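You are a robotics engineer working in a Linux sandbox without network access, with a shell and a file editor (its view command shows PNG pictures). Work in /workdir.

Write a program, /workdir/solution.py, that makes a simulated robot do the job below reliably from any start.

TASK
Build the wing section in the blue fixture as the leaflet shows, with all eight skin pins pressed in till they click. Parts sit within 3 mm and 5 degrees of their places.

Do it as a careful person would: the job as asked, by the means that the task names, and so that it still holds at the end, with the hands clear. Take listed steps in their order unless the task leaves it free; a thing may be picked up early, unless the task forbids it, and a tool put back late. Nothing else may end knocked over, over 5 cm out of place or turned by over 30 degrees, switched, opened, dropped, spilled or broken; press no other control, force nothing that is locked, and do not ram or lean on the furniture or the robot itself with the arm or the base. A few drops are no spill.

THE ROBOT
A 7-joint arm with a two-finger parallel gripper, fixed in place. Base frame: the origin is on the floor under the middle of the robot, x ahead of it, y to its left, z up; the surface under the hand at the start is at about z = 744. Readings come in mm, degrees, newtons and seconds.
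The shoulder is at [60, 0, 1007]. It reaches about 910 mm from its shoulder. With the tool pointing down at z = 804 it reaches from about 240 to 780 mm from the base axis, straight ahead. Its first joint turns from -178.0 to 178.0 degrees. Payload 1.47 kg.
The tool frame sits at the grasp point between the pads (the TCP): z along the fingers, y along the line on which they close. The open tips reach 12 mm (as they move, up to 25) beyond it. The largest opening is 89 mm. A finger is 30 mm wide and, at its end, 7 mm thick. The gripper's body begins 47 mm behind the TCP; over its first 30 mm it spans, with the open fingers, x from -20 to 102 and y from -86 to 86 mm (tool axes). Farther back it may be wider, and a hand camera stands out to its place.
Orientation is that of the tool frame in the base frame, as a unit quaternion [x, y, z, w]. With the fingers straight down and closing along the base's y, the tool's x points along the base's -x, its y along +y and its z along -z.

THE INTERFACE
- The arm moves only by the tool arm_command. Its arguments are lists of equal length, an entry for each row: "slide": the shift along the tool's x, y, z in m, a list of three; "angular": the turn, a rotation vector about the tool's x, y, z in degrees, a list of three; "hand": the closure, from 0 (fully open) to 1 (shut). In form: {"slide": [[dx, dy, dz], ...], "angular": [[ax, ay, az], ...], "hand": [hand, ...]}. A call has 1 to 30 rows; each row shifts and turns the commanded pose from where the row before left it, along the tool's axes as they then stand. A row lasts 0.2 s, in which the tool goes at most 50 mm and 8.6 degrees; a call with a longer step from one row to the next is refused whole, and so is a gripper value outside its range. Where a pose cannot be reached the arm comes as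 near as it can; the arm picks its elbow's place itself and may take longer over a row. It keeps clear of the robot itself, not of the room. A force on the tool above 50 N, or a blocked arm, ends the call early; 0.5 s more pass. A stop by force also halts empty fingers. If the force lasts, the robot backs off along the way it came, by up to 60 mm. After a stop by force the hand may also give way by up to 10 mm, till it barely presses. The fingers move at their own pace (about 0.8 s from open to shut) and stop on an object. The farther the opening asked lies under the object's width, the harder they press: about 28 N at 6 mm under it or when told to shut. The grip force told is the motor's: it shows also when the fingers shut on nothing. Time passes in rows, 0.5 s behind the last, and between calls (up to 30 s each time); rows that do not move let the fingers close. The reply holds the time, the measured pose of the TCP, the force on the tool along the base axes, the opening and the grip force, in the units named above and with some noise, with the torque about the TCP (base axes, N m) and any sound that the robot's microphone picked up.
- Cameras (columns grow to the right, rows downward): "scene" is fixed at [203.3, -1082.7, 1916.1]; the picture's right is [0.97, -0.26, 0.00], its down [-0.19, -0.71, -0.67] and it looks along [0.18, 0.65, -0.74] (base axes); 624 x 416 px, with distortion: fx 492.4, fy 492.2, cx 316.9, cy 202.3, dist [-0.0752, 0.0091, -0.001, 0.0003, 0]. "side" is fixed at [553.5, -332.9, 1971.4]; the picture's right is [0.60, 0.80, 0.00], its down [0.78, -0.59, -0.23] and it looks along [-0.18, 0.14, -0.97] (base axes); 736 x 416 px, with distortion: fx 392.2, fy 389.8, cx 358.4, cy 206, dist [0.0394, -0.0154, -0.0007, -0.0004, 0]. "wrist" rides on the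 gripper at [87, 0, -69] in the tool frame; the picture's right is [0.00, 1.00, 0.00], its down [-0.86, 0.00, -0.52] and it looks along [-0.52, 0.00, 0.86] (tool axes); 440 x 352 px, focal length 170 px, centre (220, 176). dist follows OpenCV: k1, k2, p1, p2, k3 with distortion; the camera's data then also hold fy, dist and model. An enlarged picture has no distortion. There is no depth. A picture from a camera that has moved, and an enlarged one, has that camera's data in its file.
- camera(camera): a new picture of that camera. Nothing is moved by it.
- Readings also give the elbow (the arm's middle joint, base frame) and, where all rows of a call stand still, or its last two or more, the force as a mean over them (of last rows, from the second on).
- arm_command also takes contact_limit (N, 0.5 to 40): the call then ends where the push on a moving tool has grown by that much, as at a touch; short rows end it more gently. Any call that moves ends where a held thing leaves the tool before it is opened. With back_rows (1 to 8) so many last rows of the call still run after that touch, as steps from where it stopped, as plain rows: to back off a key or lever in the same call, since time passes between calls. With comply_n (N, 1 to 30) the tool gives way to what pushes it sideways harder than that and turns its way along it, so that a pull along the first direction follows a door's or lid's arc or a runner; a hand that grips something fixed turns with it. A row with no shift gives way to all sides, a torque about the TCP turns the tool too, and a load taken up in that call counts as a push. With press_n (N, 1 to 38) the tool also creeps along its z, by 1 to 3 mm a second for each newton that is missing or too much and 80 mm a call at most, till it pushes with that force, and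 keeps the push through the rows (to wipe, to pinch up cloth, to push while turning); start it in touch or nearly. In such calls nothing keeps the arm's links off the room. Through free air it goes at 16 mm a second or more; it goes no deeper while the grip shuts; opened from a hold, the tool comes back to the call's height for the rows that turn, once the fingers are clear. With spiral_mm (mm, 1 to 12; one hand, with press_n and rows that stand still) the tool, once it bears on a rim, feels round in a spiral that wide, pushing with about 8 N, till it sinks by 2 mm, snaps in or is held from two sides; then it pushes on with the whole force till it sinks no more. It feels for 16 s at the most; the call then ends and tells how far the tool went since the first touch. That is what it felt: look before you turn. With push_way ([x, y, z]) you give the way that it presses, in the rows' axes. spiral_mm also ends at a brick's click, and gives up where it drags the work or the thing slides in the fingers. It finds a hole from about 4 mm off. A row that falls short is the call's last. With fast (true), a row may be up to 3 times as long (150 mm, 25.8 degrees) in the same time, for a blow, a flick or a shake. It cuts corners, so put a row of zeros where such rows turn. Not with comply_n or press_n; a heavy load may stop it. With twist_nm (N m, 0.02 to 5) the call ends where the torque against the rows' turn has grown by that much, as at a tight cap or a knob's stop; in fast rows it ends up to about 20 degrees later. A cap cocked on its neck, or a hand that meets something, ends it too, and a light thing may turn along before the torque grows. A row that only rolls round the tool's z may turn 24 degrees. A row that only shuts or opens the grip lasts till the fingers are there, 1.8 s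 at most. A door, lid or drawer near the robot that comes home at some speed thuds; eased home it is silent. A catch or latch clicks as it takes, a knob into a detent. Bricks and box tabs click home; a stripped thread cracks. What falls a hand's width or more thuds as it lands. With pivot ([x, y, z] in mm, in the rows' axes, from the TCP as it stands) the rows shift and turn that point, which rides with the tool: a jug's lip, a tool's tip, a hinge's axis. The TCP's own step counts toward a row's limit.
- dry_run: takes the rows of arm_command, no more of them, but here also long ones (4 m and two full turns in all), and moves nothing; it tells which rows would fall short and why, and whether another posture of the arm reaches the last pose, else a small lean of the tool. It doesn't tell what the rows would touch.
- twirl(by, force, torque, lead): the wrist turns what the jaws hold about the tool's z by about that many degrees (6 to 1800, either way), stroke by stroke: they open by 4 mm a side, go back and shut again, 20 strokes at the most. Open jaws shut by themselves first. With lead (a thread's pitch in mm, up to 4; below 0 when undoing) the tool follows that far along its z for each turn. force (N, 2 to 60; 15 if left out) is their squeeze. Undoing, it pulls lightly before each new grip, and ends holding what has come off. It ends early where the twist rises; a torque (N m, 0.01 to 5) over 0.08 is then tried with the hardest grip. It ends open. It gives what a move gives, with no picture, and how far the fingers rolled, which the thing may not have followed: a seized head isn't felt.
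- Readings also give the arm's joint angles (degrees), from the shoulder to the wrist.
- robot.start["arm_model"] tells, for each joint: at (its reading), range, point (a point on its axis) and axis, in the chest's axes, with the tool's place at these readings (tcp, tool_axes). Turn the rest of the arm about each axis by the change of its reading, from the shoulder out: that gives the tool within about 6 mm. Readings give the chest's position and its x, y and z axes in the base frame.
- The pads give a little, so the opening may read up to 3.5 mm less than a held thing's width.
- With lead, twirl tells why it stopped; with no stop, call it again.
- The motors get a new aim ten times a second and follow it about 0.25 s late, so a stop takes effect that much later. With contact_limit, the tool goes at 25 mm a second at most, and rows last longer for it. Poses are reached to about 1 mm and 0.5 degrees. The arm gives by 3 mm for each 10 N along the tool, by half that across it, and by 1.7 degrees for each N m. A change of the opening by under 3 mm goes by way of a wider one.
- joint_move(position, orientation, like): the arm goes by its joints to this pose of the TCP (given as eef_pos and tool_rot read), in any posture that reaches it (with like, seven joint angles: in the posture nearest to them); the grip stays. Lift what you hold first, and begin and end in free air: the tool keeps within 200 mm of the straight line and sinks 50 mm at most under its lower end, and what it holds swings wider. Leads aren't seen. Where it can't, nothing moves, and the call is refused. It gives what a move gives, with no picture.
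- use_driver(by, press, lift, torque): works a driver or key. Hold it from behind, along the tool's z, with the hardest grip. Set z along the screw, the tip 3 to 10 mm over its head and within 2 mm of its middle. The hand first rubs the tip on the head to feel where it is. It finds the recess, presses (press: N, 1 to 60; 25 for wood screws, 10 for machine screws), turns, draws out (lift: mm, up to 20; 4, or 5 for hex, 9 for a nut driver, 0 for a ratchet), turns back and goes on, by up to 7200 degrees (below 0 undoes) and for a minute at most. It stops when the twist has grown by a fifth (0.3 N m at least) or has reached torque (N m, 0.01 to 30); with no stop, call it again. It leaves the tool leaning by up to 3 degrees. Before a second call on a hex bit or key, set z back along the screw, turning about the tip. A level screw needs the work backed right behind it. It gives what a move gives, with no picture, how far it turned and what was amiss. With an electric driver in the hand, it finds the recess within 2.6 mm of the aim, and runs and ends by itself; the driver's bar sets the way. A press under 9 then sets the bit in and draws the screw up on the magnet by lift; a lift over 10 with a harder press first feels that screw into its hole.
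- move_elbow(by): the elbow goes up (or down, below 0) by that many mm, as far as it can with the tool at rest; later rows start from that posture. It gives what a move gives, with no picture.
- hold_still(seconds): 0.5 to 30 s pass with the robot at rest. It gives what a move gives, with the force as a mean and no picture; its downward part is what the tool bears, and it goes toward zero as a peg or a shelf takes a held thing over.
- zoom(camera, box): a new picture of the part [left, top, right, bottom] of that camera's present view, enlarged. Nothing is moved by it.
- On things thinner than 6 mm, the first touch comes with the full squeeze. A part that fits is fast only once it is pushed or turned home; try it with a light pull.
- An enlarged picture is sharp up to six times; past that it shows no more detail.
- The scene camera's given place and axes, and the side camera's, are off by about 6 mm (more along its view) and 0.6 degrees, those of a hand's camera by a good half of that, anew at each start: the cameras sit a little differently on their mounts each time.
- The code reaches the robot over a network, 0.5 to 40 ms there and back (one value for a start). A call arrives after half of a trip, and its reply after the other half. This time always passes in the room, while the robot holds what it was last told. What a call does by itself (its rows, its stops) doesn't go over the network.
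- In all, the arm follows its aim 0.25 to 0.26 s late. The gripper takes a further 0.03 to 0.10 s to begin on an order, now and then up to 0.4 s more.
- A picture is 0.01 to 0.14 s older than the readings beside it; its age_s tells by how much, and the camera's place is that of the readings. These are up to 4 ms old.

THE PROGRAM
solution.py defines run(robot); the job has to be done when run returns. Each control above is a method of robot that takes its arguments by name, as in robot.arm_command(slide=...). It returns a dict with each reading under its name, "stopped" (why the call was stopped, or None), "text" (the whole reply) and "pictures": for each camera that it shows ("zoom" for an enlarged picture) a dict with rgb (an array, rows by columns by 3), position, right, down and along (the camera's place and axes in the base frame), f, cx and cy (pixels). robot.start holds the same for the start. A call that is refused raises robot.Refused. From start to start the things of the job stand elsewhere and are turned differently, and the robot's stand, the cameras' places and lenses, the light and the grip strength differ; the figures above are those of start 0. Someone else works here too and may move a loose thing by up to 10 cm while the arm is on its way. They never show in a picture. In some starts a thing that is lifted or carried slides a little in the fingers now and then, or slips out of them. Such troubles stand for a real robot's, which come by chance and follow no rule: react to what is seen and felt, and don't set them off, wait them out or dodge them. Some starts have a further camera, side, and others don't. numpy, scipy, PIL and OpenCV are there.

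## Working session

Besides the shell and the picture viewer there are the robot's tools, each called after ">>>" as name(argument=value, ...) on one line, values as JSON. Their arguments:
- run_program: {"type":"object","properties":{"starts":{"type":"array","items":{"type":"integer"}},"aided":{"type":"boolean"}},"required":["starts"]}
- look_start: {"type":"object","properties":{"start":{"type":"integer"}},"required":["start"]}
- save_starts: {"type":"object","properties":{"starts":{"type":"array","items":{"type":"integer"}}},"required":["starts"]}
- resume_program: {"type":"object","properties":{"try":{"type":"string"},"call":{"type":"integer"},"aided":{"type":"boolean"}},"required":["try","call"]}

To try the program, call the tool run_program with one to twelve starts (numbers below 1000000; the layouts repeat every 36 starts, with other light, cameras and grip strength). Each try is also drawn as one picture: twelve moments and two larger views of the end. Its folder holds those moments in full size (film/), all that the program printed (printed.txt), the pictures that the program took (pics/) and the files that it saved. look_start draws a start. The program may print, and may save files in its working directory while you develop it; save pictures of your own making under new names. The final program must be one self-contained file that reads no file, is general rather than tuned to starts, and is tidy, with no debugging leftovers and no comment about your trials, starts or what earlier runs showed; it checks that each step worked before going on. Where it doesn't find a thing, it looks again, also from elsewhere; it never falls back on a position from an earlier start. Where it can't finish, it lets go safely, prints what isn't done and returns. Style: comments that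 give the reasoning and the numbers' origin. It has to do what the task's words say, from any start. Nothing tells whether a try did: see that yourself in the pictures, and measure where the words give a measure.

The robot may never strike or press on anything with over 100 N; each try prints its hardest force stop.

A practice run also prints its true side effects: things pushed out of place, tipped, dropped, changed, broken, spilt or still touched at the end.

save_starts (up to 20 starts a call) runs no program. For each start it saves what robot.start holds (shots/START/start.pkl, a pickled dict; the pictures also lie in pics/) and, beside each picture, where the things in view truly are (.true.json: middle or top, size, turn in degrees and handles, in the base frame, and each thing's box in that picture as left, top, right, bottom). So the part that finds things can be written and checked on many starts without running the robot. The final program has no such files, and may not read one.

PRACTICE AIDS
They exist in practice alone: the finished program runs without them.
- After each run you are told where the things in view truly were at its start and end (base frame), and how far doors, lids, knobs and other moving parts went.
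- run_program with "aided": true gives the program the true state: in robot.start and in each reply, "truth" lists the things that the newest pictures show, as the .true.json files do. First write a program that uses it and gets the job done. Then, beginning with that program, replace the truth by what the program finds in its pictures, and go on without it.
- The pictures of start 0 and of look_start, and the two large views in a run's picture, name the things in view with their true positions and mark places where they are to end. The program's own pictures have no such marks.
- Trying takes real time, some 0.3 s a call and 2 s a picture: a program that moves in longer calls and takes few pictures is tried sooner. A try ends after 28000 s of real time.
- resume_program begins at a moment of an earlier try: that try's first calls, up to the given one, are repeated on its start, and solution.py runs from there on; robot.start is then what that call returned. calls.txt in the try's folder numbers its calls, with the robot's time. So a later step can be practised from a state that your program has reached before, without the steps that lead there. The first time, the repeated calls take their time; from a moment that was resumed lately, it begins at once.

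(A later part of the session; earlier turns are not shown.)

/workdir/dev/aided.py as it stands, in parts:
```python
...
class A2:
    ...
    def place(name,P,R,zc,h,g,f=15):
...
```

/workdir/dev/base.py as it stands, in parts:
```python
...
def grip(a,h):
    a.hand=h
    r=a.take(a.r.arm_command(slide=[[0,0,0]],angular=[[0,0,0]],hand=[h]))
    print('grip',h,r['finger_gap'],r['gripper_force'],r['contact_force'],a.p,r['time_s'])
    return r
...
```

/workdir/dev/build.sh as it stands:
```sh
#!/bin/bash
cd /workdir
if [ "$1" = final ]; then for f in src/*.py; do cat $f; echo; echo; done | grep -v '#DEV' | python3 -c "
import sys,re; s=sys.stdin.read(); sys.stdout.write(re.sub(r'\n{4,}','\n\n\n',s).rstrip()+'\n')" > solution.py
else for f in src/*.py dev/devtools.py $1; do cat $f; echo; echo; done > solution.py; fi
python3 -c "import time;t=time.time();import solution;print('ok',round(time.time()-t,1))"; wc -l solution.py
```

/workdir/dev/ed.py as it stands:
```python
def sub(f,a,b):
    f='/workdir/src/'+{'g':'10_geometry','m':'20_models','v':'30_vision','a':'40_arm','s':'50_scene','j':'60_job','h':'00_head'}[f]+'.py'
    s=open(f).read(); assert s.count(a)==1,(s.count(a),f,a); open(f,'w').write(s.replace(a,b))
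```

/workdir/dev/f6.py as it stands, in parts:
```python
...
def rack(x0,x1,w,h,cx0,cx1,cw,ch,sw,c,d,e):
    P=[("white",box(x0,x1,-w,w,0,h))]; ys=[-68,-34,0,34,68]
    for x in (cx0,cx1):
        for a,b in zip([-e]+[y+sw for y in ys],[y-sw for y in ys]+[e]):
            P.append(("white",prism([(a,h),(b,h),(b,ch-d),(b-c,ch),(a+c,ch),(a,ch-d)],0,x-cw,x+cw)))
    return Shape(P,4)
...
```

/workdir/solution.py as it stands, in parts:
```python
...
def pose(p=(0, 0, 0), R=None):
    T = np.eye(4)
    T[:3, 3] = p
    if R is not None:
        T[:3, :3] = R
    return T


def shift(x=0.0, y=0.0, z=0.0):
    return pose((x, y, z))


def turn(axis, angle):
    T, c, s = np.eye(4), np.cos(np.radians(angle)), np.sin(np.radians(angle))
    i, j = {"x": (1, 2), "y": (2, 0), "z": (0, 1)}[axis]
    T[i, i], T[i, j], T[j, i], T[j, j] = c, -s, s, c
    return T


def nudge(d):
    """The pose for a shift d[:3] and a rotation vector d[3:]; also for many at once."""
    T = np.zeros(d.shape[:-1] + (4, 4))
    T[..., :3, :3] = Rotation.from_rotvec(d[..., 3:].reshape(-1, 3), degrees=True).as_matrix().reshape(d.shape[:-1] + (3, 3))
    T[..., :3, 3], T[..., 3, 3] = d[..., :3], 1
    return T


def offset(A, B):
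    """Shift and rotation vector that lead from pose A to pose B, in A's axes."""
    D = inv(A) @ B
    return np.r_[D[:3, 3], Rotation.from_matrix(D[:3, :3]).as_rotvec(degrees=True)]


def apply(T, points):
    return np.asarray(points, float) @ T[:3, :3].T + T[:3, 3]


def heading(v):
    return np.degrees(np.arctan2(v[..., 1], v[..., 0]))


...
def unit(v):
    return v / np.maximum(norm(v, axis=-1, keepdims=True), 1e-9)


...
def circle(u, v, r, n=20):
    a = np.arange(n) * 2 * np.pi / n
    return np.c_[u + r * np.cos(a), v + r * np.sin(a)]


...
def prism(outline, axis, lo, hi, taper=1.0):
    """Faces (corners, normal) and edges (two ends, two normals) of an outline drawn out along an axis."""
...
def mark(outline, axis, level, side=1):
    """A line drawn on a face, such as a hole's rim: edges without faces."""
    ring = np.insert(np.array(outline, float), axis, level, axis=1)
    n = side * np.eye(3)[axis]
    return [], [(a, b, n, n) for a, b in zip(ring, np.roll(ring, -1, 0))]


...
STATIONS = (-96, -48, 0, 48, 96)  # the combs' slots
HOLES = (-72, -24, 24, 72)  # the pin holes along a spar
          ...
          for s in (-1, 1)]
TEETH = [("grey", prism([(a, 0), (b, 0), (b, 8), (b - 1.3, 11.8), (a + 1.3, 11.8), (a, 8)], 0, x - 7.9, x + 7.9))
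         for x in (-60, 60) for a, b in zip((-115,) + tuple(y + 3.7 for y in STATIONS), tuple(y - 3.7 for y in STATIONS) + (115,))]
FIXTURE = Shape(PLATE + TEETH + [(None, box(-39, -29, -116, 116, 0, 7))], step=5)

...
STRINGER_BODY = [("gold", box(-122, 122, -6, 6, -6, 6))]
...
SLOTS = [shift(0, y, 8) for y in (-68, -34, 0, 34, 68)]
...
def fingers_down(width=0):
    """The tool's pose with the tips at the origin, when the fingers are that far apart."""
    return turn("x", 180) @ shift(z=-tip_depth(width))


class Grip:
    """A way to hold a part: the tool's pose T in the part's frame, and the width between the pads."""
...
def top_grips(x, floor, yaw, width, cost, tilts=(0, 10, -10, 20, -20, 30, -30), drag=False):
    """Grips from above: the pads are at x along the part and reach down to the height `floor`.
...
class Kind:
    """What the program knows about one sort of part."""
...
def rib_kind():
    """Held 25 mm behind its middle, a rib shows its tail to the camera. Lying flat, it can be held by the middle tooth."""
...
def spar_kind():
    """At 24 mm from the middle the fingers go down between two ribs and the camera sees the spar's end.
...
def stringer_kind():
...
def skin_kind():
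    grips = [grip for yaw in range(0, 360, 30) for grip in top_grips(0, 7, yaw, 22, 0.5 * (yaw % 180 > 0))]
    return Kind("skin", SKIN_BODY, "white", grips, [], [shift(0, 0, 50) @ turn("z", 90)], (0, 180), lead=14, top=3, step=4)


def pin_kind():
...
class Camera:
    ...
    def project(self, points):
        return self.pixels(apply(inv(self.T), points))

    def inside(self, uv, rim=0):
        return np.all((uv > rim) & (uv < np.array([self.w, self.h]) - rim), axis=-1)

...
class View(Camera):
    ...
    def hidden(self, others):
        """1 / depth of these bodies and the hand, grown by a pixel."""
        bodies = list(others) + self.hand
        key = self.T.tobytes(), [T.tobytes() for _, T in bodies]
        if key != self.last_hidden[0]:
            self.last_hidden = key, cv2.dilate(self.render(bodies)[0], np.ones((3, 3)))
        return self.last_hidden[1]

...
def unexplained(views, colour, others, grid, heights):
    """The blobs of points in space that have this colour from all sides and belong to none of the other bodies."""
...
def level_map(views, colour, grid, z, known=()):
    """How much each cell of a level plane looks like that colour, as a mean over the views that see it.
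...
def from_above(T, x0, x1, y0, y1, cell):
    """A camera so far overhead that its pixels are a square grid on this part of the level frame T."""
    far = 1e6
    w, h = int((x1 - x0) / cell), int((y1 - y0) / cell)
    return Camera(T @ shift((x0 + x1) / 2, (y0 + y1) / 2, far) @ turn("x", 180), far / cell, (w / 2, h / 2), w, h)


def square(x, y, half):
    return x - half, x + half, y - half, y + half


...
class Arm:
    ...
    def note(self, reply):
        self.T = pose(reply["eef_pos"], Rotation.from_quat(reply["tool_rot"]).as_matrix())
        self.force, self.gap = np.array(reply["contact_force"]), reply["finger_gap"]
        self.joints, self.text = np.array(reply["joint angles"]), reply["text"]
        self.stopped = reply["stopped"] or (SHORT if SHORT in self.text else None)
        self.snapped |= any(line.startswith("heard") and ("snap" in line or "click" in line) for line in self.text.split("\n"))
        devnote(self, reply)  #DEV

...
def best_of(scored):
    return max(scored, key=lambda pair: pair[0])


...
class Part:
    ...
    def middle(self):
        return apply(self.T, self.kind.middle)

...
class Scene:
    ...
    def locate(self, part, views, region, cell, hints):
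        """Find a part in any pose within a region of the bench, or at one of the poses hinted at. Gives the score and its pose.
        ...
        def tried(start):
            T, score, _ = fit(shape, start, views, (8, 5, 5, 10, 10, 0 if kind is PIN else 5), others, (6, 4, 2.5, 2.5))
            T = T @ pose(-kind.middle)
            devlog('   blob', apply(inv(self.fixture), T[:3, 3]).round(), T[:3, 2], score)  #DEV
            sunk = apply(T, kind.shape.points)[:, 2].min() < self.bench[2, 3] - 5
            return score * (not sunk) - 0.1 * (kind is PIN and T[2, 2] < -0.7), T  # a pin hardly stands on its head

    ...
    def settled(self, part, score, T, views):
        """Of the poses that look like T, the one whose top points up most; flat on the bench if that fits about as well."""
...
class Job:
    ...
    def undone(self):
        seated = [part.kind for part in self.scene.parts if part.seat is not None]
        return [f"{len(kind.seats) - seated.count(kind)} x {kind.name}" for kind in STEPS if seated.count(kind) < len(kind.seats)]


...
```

```bash
cd /workdir && export OMP_NUM_THREADS=1 OPENBLAS_NUM_THREADS=1 && dev/build.sh final && awk 'length>128 {print FILENAME": "FNR": "length}' solution.py | wc -l && awk 'length>128 {print FNR": "$0}' solution.py; python3 - <<'E'
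import ast,re
src=open('/workdir/solution.py').read(); t=ast.parse(src)
names=set()
for n in ast.walk(t):
    if isinstance(n,(ast.FunctionDef,ast.ClassDef)): names.add(n.name)
    if isinstance(n,ast.Name) and isinstance(n.ctx,ast.Store): names.add(n.id)
    if isinstance(n,ast.Attribute) and isinstance(n.ctx,ast.Store): names.add(n.attr)
    if isinstance(n,ast.alias): names.add(n.asname or n.name)
    if isinstance(n,ast.arg): names.add(n.arg)
print([n for n in sorted(names) if len(re.findall(r'\b'+n+r'\b',src))<2])
loads={n.attr for n in ast.walk(t) if isinstance(n,ast.Attribute) and isinstance(n.ctx,ast.Load)}
print({n.attr for n in ast.walk(t) if isinstance(n,ast.Attribute) and isinstance(n.ctx,ast.Store)}-loads)
for f in ast.walk(t):
    if isinstance(f,ast.FunctionDef):
        st={n.id for n in ast.walk(f) if isinstance(n,ast.Name) and isinstance(n.ctx,ast.Store)}|{a.arg for a in f.args.args}
        ld={n.id for n in ast.walk(f) if isinstance(n,ast.Name) and isinstance(n.ctx,ast.Load)}
        u=st-ld-{'_','self'}
        if u: print(f.name,u)
E
grep -n -i "dev\|truth\|start [0-9]\|trial" solution.py
```

```text
ok 0.3
1921 solution.py
37
171:         moved.normals, moved.tangents, moved.n1, moved.n2 = (v @ T[:3, :3].T for v in (self.normals, self.tangents, self.n1, self.n2))
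185:          for x in (-60, 60) for a, b in zip((-115,) + tuple(y + 3.7 for y in STATIONS), tuple(y - 3.7 for y in STATIONS) + (115,))]
202: SPAR_OUTLINE = [(-122, 36), (-122, 0)] + [(x + dx, z) for x in STATIONS for dx, z in ((-3.5, 0), (-3.5, 18), (3.5, 18), (3.5, 0))]
204: SPAR_BODY = [("polished", prism(SPAR_OUTLINE, 1, -7.05, 7.05))] + [("polished", mark(circle(x, 0, 2.5, 8), 2, 36)) for x in HOLES]
208: SKIN_OUTLINE = [(s * x, s * y) for s in (-1, 1) for x, y in ((122, -69), (122, -18), (148, -12), (148, 12), (122, 18), (122, 69))]
282:     return [Grip(shift(x, 0, floor + 15.5 * abs(np.sin(np.radians(tilt)))) @ turn("z", yaw) @ turn("y", tilt) @ fingers_down(width),
326:         grips += [grip for floor in floors for yaw in (0, 180) for grip in top_grips(x, floor, yaw, width, cost + floor / 20, (0, 20, -20))]
350:             options += [(shift(x[rear] - 19, y[rear] + side * lap) @ turn("z", 90 * side), 0) for side in (1, -1) for lap in (2, 5)]
382:     grips += [corner_grip(shift(0, s * depth, 39.5 + (5 + depth) * np.tan(np.radians(tilt))) @ turn("z", 90 * s), tilt, 27.2, cost)
396:     grips += [grip for x in (-72, -48, -24, 0, 24, 48, 72) for grip in rolled_grips(x, 36, 14, (x / 40) ** 2, 40, (0, 15, -15, 30, -30))]
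412:     return Kind("stringer", STRINGER_BODY, "gold", grips, handles, [shift(x, 0, 44) @ turn("z", 90) for x in (20, -20)], (0, 180),
426:     ways += [(11.5, y, 90 + skew, 0, 51, 4 + abs(y) / 4 + abs(skew) / 5) for y in (0, 7, -7, 10, -10, 13, -13) for skew in (0, 12, -12)]
430:     return Kind("pin", PIN_BODY, "orange", grips, handles, [shift(x, y, 53) for y in HOLES[::-1] for x in (60, -60)], range(0, 360, 45),
434: STEPS = RIB, SPAR, STRINGER, SKIN, PIN = rib_kind(), spar_kind(), stringer_kind(), skin_kind(), pin_kind()  # the leaflet's order
868:             self.note(self.robot.joint_move(position=T[:3, 3].tolist(), orientation=Rotation.from_matrix(T[:3, :3]).as_quat().tolist(),
939:         return norm(apply(self.T, self.kind.shape.points[::5])[:, None] - apply(other.T, other.kind.shape.points[::5]), axis=2).min()
976:             shot = self.robot.zoom(camera="wrist", box=np.r_[middle - half, middle + half].round().astype(int).tolist())["pictures"]["zoom"]
1012:         return [T @ shift(-11) if T[:3, 0] @ self.arm.outward(T[:3, 3]) > 0 else T @ turn("z", 180) @ shift(-11) for T in places]
1050:         wood = cv2.morphologyEx((level_map(views, "wood", grid, self.bench[2, 3]) > 0.5).astype(np.uint8), cv2.MORPH_OPEN, np.ones((3, 3)))
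1071:             near = sorted(views, key=lambda v: norm(v.T[:3, 3] - place[:3, 3]) / v.f + 9 * ~v.inside(v.project(place[:3, 3]), 20))[:3]
1108:                 twin = any(p.kind is kind and abs(offset(p.T, T)[1]) < 12 and norm(offset(p.T, T)[:3]) < 200 for p in self.parts)
1177:         for blob in unexplained(views, "red" if kind is SKIN else kind.colour, others, from_above(self.bench, *region, cell), heights):
1184:                 groups += [[pose(blob.mean(0)) @ turn("z", a + half) @ turn("y", 90) for a in range(0, 180, 20)] for half in (0, 180)]
1199:         return best_of([self.settled(part, score, T, views), self.settled(part, *tried(T @ rolled(180) @ pose(kind.middle)), views)])
1232:         flat = T @ pose(kind.middle) @ nudge(np.r_[0, 0, 0, unit(axis) * np.degrees(np.arcsin(norm(axis)))]) @ pose(-kind.middle)
1244:         """Whether the other leaves no room for a finger beside this part, or, if that is a spar, for tipping it off the rack."""
1424:                 score, T = scene.locate(part, views, square(*apply(inv(scene.bench), aim)[:2], radius), 2 if kind is PIN else 3, [T])
1484:             places += [(scene.rack @ slot @ way, 3, "stand", scene.parts) for slot in SLOTS for way in (np.eye(4), shift(20) @ turn("z", 180))]
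1506:         """Where a part might be moved to, near places first: the poses that it passes on the bench, and how it comes to rest."""
1511:             ways = grasp.grip.way + fan if not grasp.grip.width else heading(part.T[:, 0]) + np.r_[fan, 180 + fan, 30:180:30, 210:360:30]
1541:         """The ways to move a part on the bench that have room and reach: at most 60 for each of the best holds, near ones first."""
1558:         holds = [grasp for drag in (False, True) for grasp in islice(self.grasps([part], [g for g in grips if g.drag == drag]), 4)]
1717:         """See how the part sits in the fingers, and tell by how many mm that has changed. Among other things it may be hidden."""
1773:         """Push a point of a part down to the height `floor` with the shut finger tips. Tells how far above that they came to rest.
1854:                 stray.lost |= norm(stray.middle() - grasp.part.middle()) < 2.5 * kind.shape.points.max() and stray is not grasp.part
1911:         return [f"{len(kind.seats) - seated.count(kind)} x {kind.name}" for kind in STEPS if seated.count(kind) < len(kind.seats)]
1921:     print("Not in place: " + ", ".join(job.undone()) if job.undone() else "The wing section is built and all eight pins are home.")
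[]
set()
```

```bash
cd /workdir && export OMP_NUM_THREADS=1 OPENBLAS_NUM_THREADS=1 && cp solution.py /tmp/before.py && python3 - <<'E'
exec(open('dev/ed.py').read())
def wrap(f,a,b,indent):
    sub(f,a+' '+b,a+'\n'+' '*indent+b)
sub('g','moved.normals, moved.tangents, moved.n1, moved.n2 = (v @ T[:3, :3].T for v in (self.normals, self.tangents, self.n1, self.n2))',
 'moved.normals, moved.tangents, moved.n1, moved.n2 = (\n            v @ T[:3, :3].T for v in (self.normals, self.tangents, self.n1, self.n2))')
sub('m','''0, x - 7.9, x + 7.9))
         for x in (-60, 60) for a, b in zip(''','''0, x - 7.9, x + 7.9))
         for x in (-60, 60)
         for a, b in zip(''')
sub('m','''SPAR_OUTLINE = [(-122, 36), (-122, 0)] + [(x + dx, z) for x in STATIONS for dx, z in ((-3.5, 0), (-3.5, 18), (3.5, 18), (3.5, 0))]
SPAR_OUTLINE += [(122, 0), (122, 36)]
SPAR_BODY = [("polished", prism(SPAR_OUTLINE, 1, -7.05, 7.05))] + [("polished", mark(circle(x, 0, 2.5, 8), 2, 36)) for x in HOLES]''',
'''SPAR_SLOTS = [(x + dx, z) for x in STATIONS for dx, z in ((-3.5, 0), (-3.5, 18), (3.5, 18), (3.5, 0))]
SPAR_OUTLINE = [(-122, 36), (-122, 0)] + SPAR_SLOTS + [(122, 0), (122, 36)]
SPAR_BODY = [("polished", prism(SPAR_OUTLINE, 1, -7.05, 7.05))]
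SPAR_BODY += [("polished", mark(circle(x, 0, 2.5, 8), 2, 36)) for x in HOLES]''')
wrap('m','SKIN_OUTLINE = [(s * x, s * y) for s in (-1, 1)','for x, y in ((122, -69)',16)
sub('m''' ,'''    return [Grip(shift(x, 0, floor + 15.5 * abs(np.sin(np.radians(tilt)))) @ turn("z", yaw) @ turn("y", tilt) @ fingers_down(width),
                 width, cost, drag=drag) for tilt in tilts]''','''    return [Grip(shift(x, 0, floor + 15.5 * abs(np.sin(np.radians(tilt)))) @ turn("z", yaw) @ turn("y", tilt)
                 @ fingers_down(width), width, cost, drag=drag) for tilt in tilts]''')
wrap('m','grips += [grip for floor in floors for yaw in (0, 180)','for grip in top_grips(x, floor, yaw, width, cost + floor',18)
wrap('m','y[rear] + side * lap) @ turn("z", 90 * side), 0)','for side in (1, -1) for lap',24)
sub('m','''@ turn("z", 90 * s), tilt, 27.2, cost)
              for s in''','''@ turn("z", 90 * s),
                          tilt, 27.2, cost)
              for s in''')
wrap('m','grips += [grip for x in (-72, -48, -24, 0, 24, 48, 72)','for grip in rolled_grips',14)
sub('m','''    return Kind("stringer", STRINGER_BODY, "gold", grips, handles, [shift(x, 0, 44) @ turn("z", 90) for x in (20, -20)], (0, 180),
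                lead=12''','''    return Kind("stringer", STRINGER_BODY, "gold", grips, handles, [shift(x, 0, 44) @ turn("z", 90) for x in (20, -20)],
                (0, 180), lead=12''')
wrap('m','4 + abs(y) / 4 + abs(skew) / 5)','for y in (0, 7, -7',13)
sub('m','''for x in (60, -60)], range(0, 360, 45),
                lead=14''','''for x in (60, -60)],
                range(0, 360, 45), lead=14''')
sub('m','''STEPS = RIB, SPAR, STRINGER, SKIN, PIN = rib_kind(), spar_kind(), stringer_kind(), skin_kind(), pin_kind()  # the leaflet's order''',
'''# In the leaflet's order.
STEPS = RIB, SPAR, STRINGER, SKIN, PIN = rib_kind(), spar_kind(), stringer_kind(), skin_kind(), pin_kind()''')
sub('a','''            self.note(self.robot.joint_move(position=T[:3, 3].tolist(), orientation=Rotation.from_matrix(T[:3, :3]).as_quat().tolist(),
                                            like=q.tolist()))''','''            self.note(self.robot.joint_move(position=T[:3, 3].tolist(), like=q.tolist(),
                                            orientation=Rotation.from_matrix(T[:3, :3]).as_quat().tolist()))''')
sub('s','''        return norm(apply(self.T, self.kind.shape.points[::5])[:, None] - apply(other.T, other.kind.shape.points[::5]), axis=2).min()''',
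'''        a, b = (apply(part.T, part.kind.shape.points[::5]) for part in (self, other))
        return norm(a[:, None] - b, axis=2).min()''')
sub('s','''            shot = self.robot.zoom(camera="wrist", box=np.r_[middle - half, middle + half].round().astype(int).tolist())["pictures"]["zoom"]''',
'''            window = np.r_[middle - half, middle + half].round().astype(int).tolist()
            shot = self.robot.zoom(camera="wrist", box=window)["pictures"]["zoom"]''')
wrap('s','else T @ turn("z", 180) @ shift(-11)','for T in places]',16)
sub('s','''        wood = cv2.morphologyEx((level_map(views, "wood", grid, self.bench[2, 3]) > 0.5).astype(np.uint8), cv2.MORPH_OPEN, np.ones((3, 3)))''',
'''        wood = (level_map(views, "wood", grid, self.bench[2, 3]) > 0.5).astype(np.uint8)
        wood = cv2.morphologyEx(wood, cv2.MORPH_OPEN, np.ones((3, 3)))''')
sub('s','''            near = sorted(views, key=lambda v: norm(v.T[:3, 3] - place[:3, 3]) / v.f + 9 * ~v.inside(v.project(place[:3, 3]), 20))[:3]''',
'''            p = place[:3, 3]
            near = sorted(views, key=lambda v: norm(v.T[:3, 3] - p) / v.f + 9 * ~v.inside(v.project(p), 20))[:3]''')
wrap('s','and norm(offset(p.T, T)[:3]) < 200','for p in self.parts)',27)
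sub('s','''        for blob in unexplained(views, "red" if kind is SKIN else kind.colour, others, from_above(self.bench, *region, cell), heights):''',
'''        grid = from_above(self.bench, *region, cell)
        for blob in unexplained(views, "red" if kind is SKIN else kind.colour, others, grid, heights):''')
wrap('s','for a in range(0, 180, 20)]','for half in (0, 180)]',27)
wrap('s','return best_of([self.settled(part, score, T, views),','self.settled(part, *tried(',24)
sub('s','''        flat = T @ pose(kind.middle) @ nudge(np.r_[0, 0, 0, unit(axis) * np.degrees(np.arcsin(norm(axis)))]) @ pose(-kind.middle)''',
'''        tip = nudge(np.r_[0, 0, 0, unit(axis) * np.degrees(np.arcsin(norm(axis)))])
        flat = T @ pose(kind.middle) @ tip @ pose(-kind.middle)''')
sub('s','Whether the other leaves no room for a finger beside this part, or, if that is a spar, for tipping it off the rack.','Whether the other leaves no room for a finger beside this part, or for tipping a spar off the rack.')
sub('j','''                score, T = scene.locate(part, views, square(*apply(inv(scene.bench), aim)[:2], radius), 2 if kind is PIN else 3, [T])''',
'''                region = square(*apply(inv(scene.bench), aim)[:2], radius)
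                score, T = scene.locate(part, views, region, 2 if kind is PIN else 3, [T])''')
wrap('j','3, "stand", scene.parts)','for slot in SLOTS',23)
sub('j','Where a part might be moved to, near places first: the poses that it passes on the bench, and how it comes to rest.','Where a part might be moved to, near places first: the poses that it passes, and how it comes to rest.')
sub('j','''            ways = grasp.grip.way + fan if not grasp.grip.width else heading(part.T[:, 0]) + np.r_[fan, 180 + fan, 30:180:30, 210:360:30]''',
'''            all_round = heading(part.T[:, 0]) + np.r_[fan, 180 + fan, 30:180:30, 210:360:30]
            ways = all_round if grasp.grip.width else grasp.grip.way + fan''')
sub('j','The ways to move a part on the bench that have room and reach: at most 60 for each of the best holds, near ones first.','The ways to move a part that have room and reach: at most 60 for each of the best holds, near ones first.')
wrap('j','holds = [grasp for drag in (False, True)','for grasp in islice(',17)
sub('j','See how the part sits in the fingers, and tell by how many mm that has changed. Among other things it may be hidden.','See how the part sits in the fingers; tell by how many mm that has changed. Low down it may be hidden.')
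sub('j','''Push a point of a part down to the height `floor` with the shut finger tips. Tells how far above that they came to rest.''','''Push a point of a part down to the height `floor` with the shut finger tips. Tells how far above it they stop.''')
sub('j','''                stray.lost |= norm(stray.middle() - grasp.part.middle()) < 2.5 * kind.shape.points.max() and stray is not grasp.part''',
'''                close = norm(stray.middle() - grasp.part.middle()) < 2.5 * kind.shape.points.max()
                stray.lost |= close and stray is not grasp.part''')
wrap('j','x {kind.name}"','for kind in STEPS if seated',16)
sub('j','''    print("Not in place: " + ", ".join(job.undone()) if job.undone() else "The wing section is built and all eight pins are home.")''',
'''    undone = job.undone()
    print("Not in place: " + ", ".join(undone) if undone else "The wing section is built and all eight pins are home.")''')
E
dev/build.sh final; awk 'length>128' solution.py | wc -l; python3 - <<'E'
import ast,difflib
a,b=[ast.unparse(ast.parse(open(f).read())).split('\n') for f in ('/tmp/before.py','/workdir/solution.py')]
print('\n'.join(l[:200] for l in difflib.unified_diff(a,b,n=0,lineterm='') if not l.startswith('@@')))
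E
```

```text
ok 0.4
1948 solution.py
0
--- 
+++ 
-SPAR_OUTLINE = [(-122, 36), (-122, 0)] + [(x + dx, z) for x in STATIONS for dx, z in ((-3.5, 0), (-3.5, 18), (3.5, 18), (3.5, 0))]
-SPAR_OUTLINE += [(122, 0), (122, 36)]
-SPAR_BODY = [('polished', prism(SPAR_OUTLINE, 1, -7.05, 7.05))] + [('polished', mark(circle(x, 0, 2.5, 8), 2, 36)) for x in HOLES]
+SPAR_SLOTS = [(x + dx, z) for x in STATIONS for dx, z in ((-3.5, 0), (-3.5, 18), (3.5, 18), (3.5, 0))]
+SPAR_OUTLINE = [(-122, 36), (-122, 0)] + SPAR_SLOTS + [(122, 0), (122, 36)]
+SPAR_BODY = [('polished', prism(SPAR_OUTLINE, 1, -7.05, 7.05))]
+SPAR_BODY += [('polished', mark(circle(x, 0, 2.5, 8), 2, 36)) for x in HOLES]
-            self.note(self.robot.joint_move(position=T[:3, 3].tolist(), orientation=Rotation.from_matrix(T[:3, :3]).as_quat().tolist(), like=q.tolist()))
+            self.note(self.robot.joint_move(position=T[:3, 3].tolist(), like=q.tolist(), orientation=Rotation.from_matrix(T[:3, :3]).as_quat().tolist()))
-        return norm(apply(self.T, self.kind.shape.points[::5])[:, None] - apply(other.T, other.kind.shape.points[::5]), axis=2).min()
+        a, b = (apply(part.T, part.kind.shape.points[::5]) for part in (self, other))
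+        return norm(a[:, None] - b, axis=2).min()
-            shot = self.robot.zoom(camera='wrist', box=np.r_[middle - half, middle + half].round().astype(int).tolist())['pictures']['zoom']
+            window = np.r_[middle - half, middle + half].round().astype(int).tolist()
+            shot = self.robot.zoom(camera='wrist', box=window)['pictures']['zoom']
-        wood = cv2.morphologyEx((level_map(views, 'wood', grid, self.bench[2, 3]) > 0.5).astype(np.uint8), cv2.MORPH_OPEN, np.ones((3, 3)))
+        wood = (level_map(views, 'wood', grid, self.bench[2, 3]) > 0.5).astype(np.uint8)
+        wood = cv2.morphologyEx(wood, cv2.MORPH_OPEN, np.ones((3, 3)))
-            near = sorted(views, key=lambda v: norm(v.T[:3, 3] - place[:3, 3]) / v.f + 9 * ~v.inside(v.project(place[:3, 3]), 20))[:3]
+            p = place[:3, 3]
+            near = sorted(views, key=lambda v: norm(v.T[:3, 3] - p) / v.f + 9 * ~v.inside(v.project(p), 20))[:3]
-        for blob in unexplained(views, 'red' if kind is SKIN else kind.colour, others, from_above(self.bench, *region, cell), heights):
+        grid = from_above(self.bench, *region, cell)
+        for blob in unexplained(views, 'red' if kind is SKIN else kind.colour, others, grid, heights):
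-        flat = T @ pose(kind.middle) @ nudge(np.r_[0, 0, 0, unit(axis) * np.degrees(np.arcsin(norm(axis)))]) @ pose(-kind.middle)
+        tip = nudge(np.r_[0, 0, 0, unit(axis) * np.degrees(np.arcsin(norm(axis)))])
+        flat = T @ pose(kind.middle) @ tip @ pose(-kind.middle)
-        """Whether the other leaves no room for a finger beside this part, or, if that is a spar, for tipping it off the rack."""
+        """Whether the other leaves no room for a finger beside this part, or for tipping a spar off the rack."""
-                score, T = scene.locate(part, views, square(*apply(inv(scene.bench), aim)[:2], radius), 2 if kind is PIN else 3, [T])
+                region = square(*apply(inv(scene.bench), aim)[:2], radius)
+                score, T = scene.locate(part, views, region, 2 if kind is PIN else 3, [T])
-        """Where a part might be moved to, near places first: the poses that it passes on the bench, and how it comes to rest."""
+        """Where a part might be moved to, near places first: the poses that it passes, and how it comes to rest."""
-            ways = grasp.grip.way + fan if not grasp.grip.width else heading(part.T[:, 0]) + np.r_[fan, 180 + fan, 30:180:30, 210:360:30]
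+            all_round = heading(part.T[:, 0]) + np.r_[fan, 180 + fan, 30:180:30, 210:360:30]
+            ways = all_round if grasp.grip.width else grasp.grip.way + fan
-        """The ways to move a part on the bench that have room and reach: at most 60 for each of the best holds, near ones first."""
+        """The ways to move a part that have room and reach: at most 60 for each of the best holds, near ones first."""
-        """See how the part sits in the fingers, and tell by how many mm that has changed. Among other things it may be hidden."""
+        """See how the part sits in the fingers; tell by how many mm that has changed. Low down it may be hidden."""
-        """Push a point of a part down to the height `floor` with the shut finger tips. Tells how far above that they came to rest.
+        """Push a point of a part down to the height `floor` with the shut finger tips. Tells how far above it they stop.
-                stray.lost |= norm(stray.middle() - grasp.part.middle()) < 2.5 * kind.shape.points.max() and stray is not grasp.part
+                close = norm(stray.middle() - grasp.part.middle()) < 2.5 * kind.shape.points.max()
+                stray.lost |= close and stray is not grasp.part
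-    print('Not in place: ' + ', '.join(job.undone()) if job.undone() else 'The wing section is built and all eight pins are home.')
+    undone = job.undone()
+    print('Not in place: ' + ', '.join(undone) if undone else 'The wing section is built and all eight pins are home.')
```

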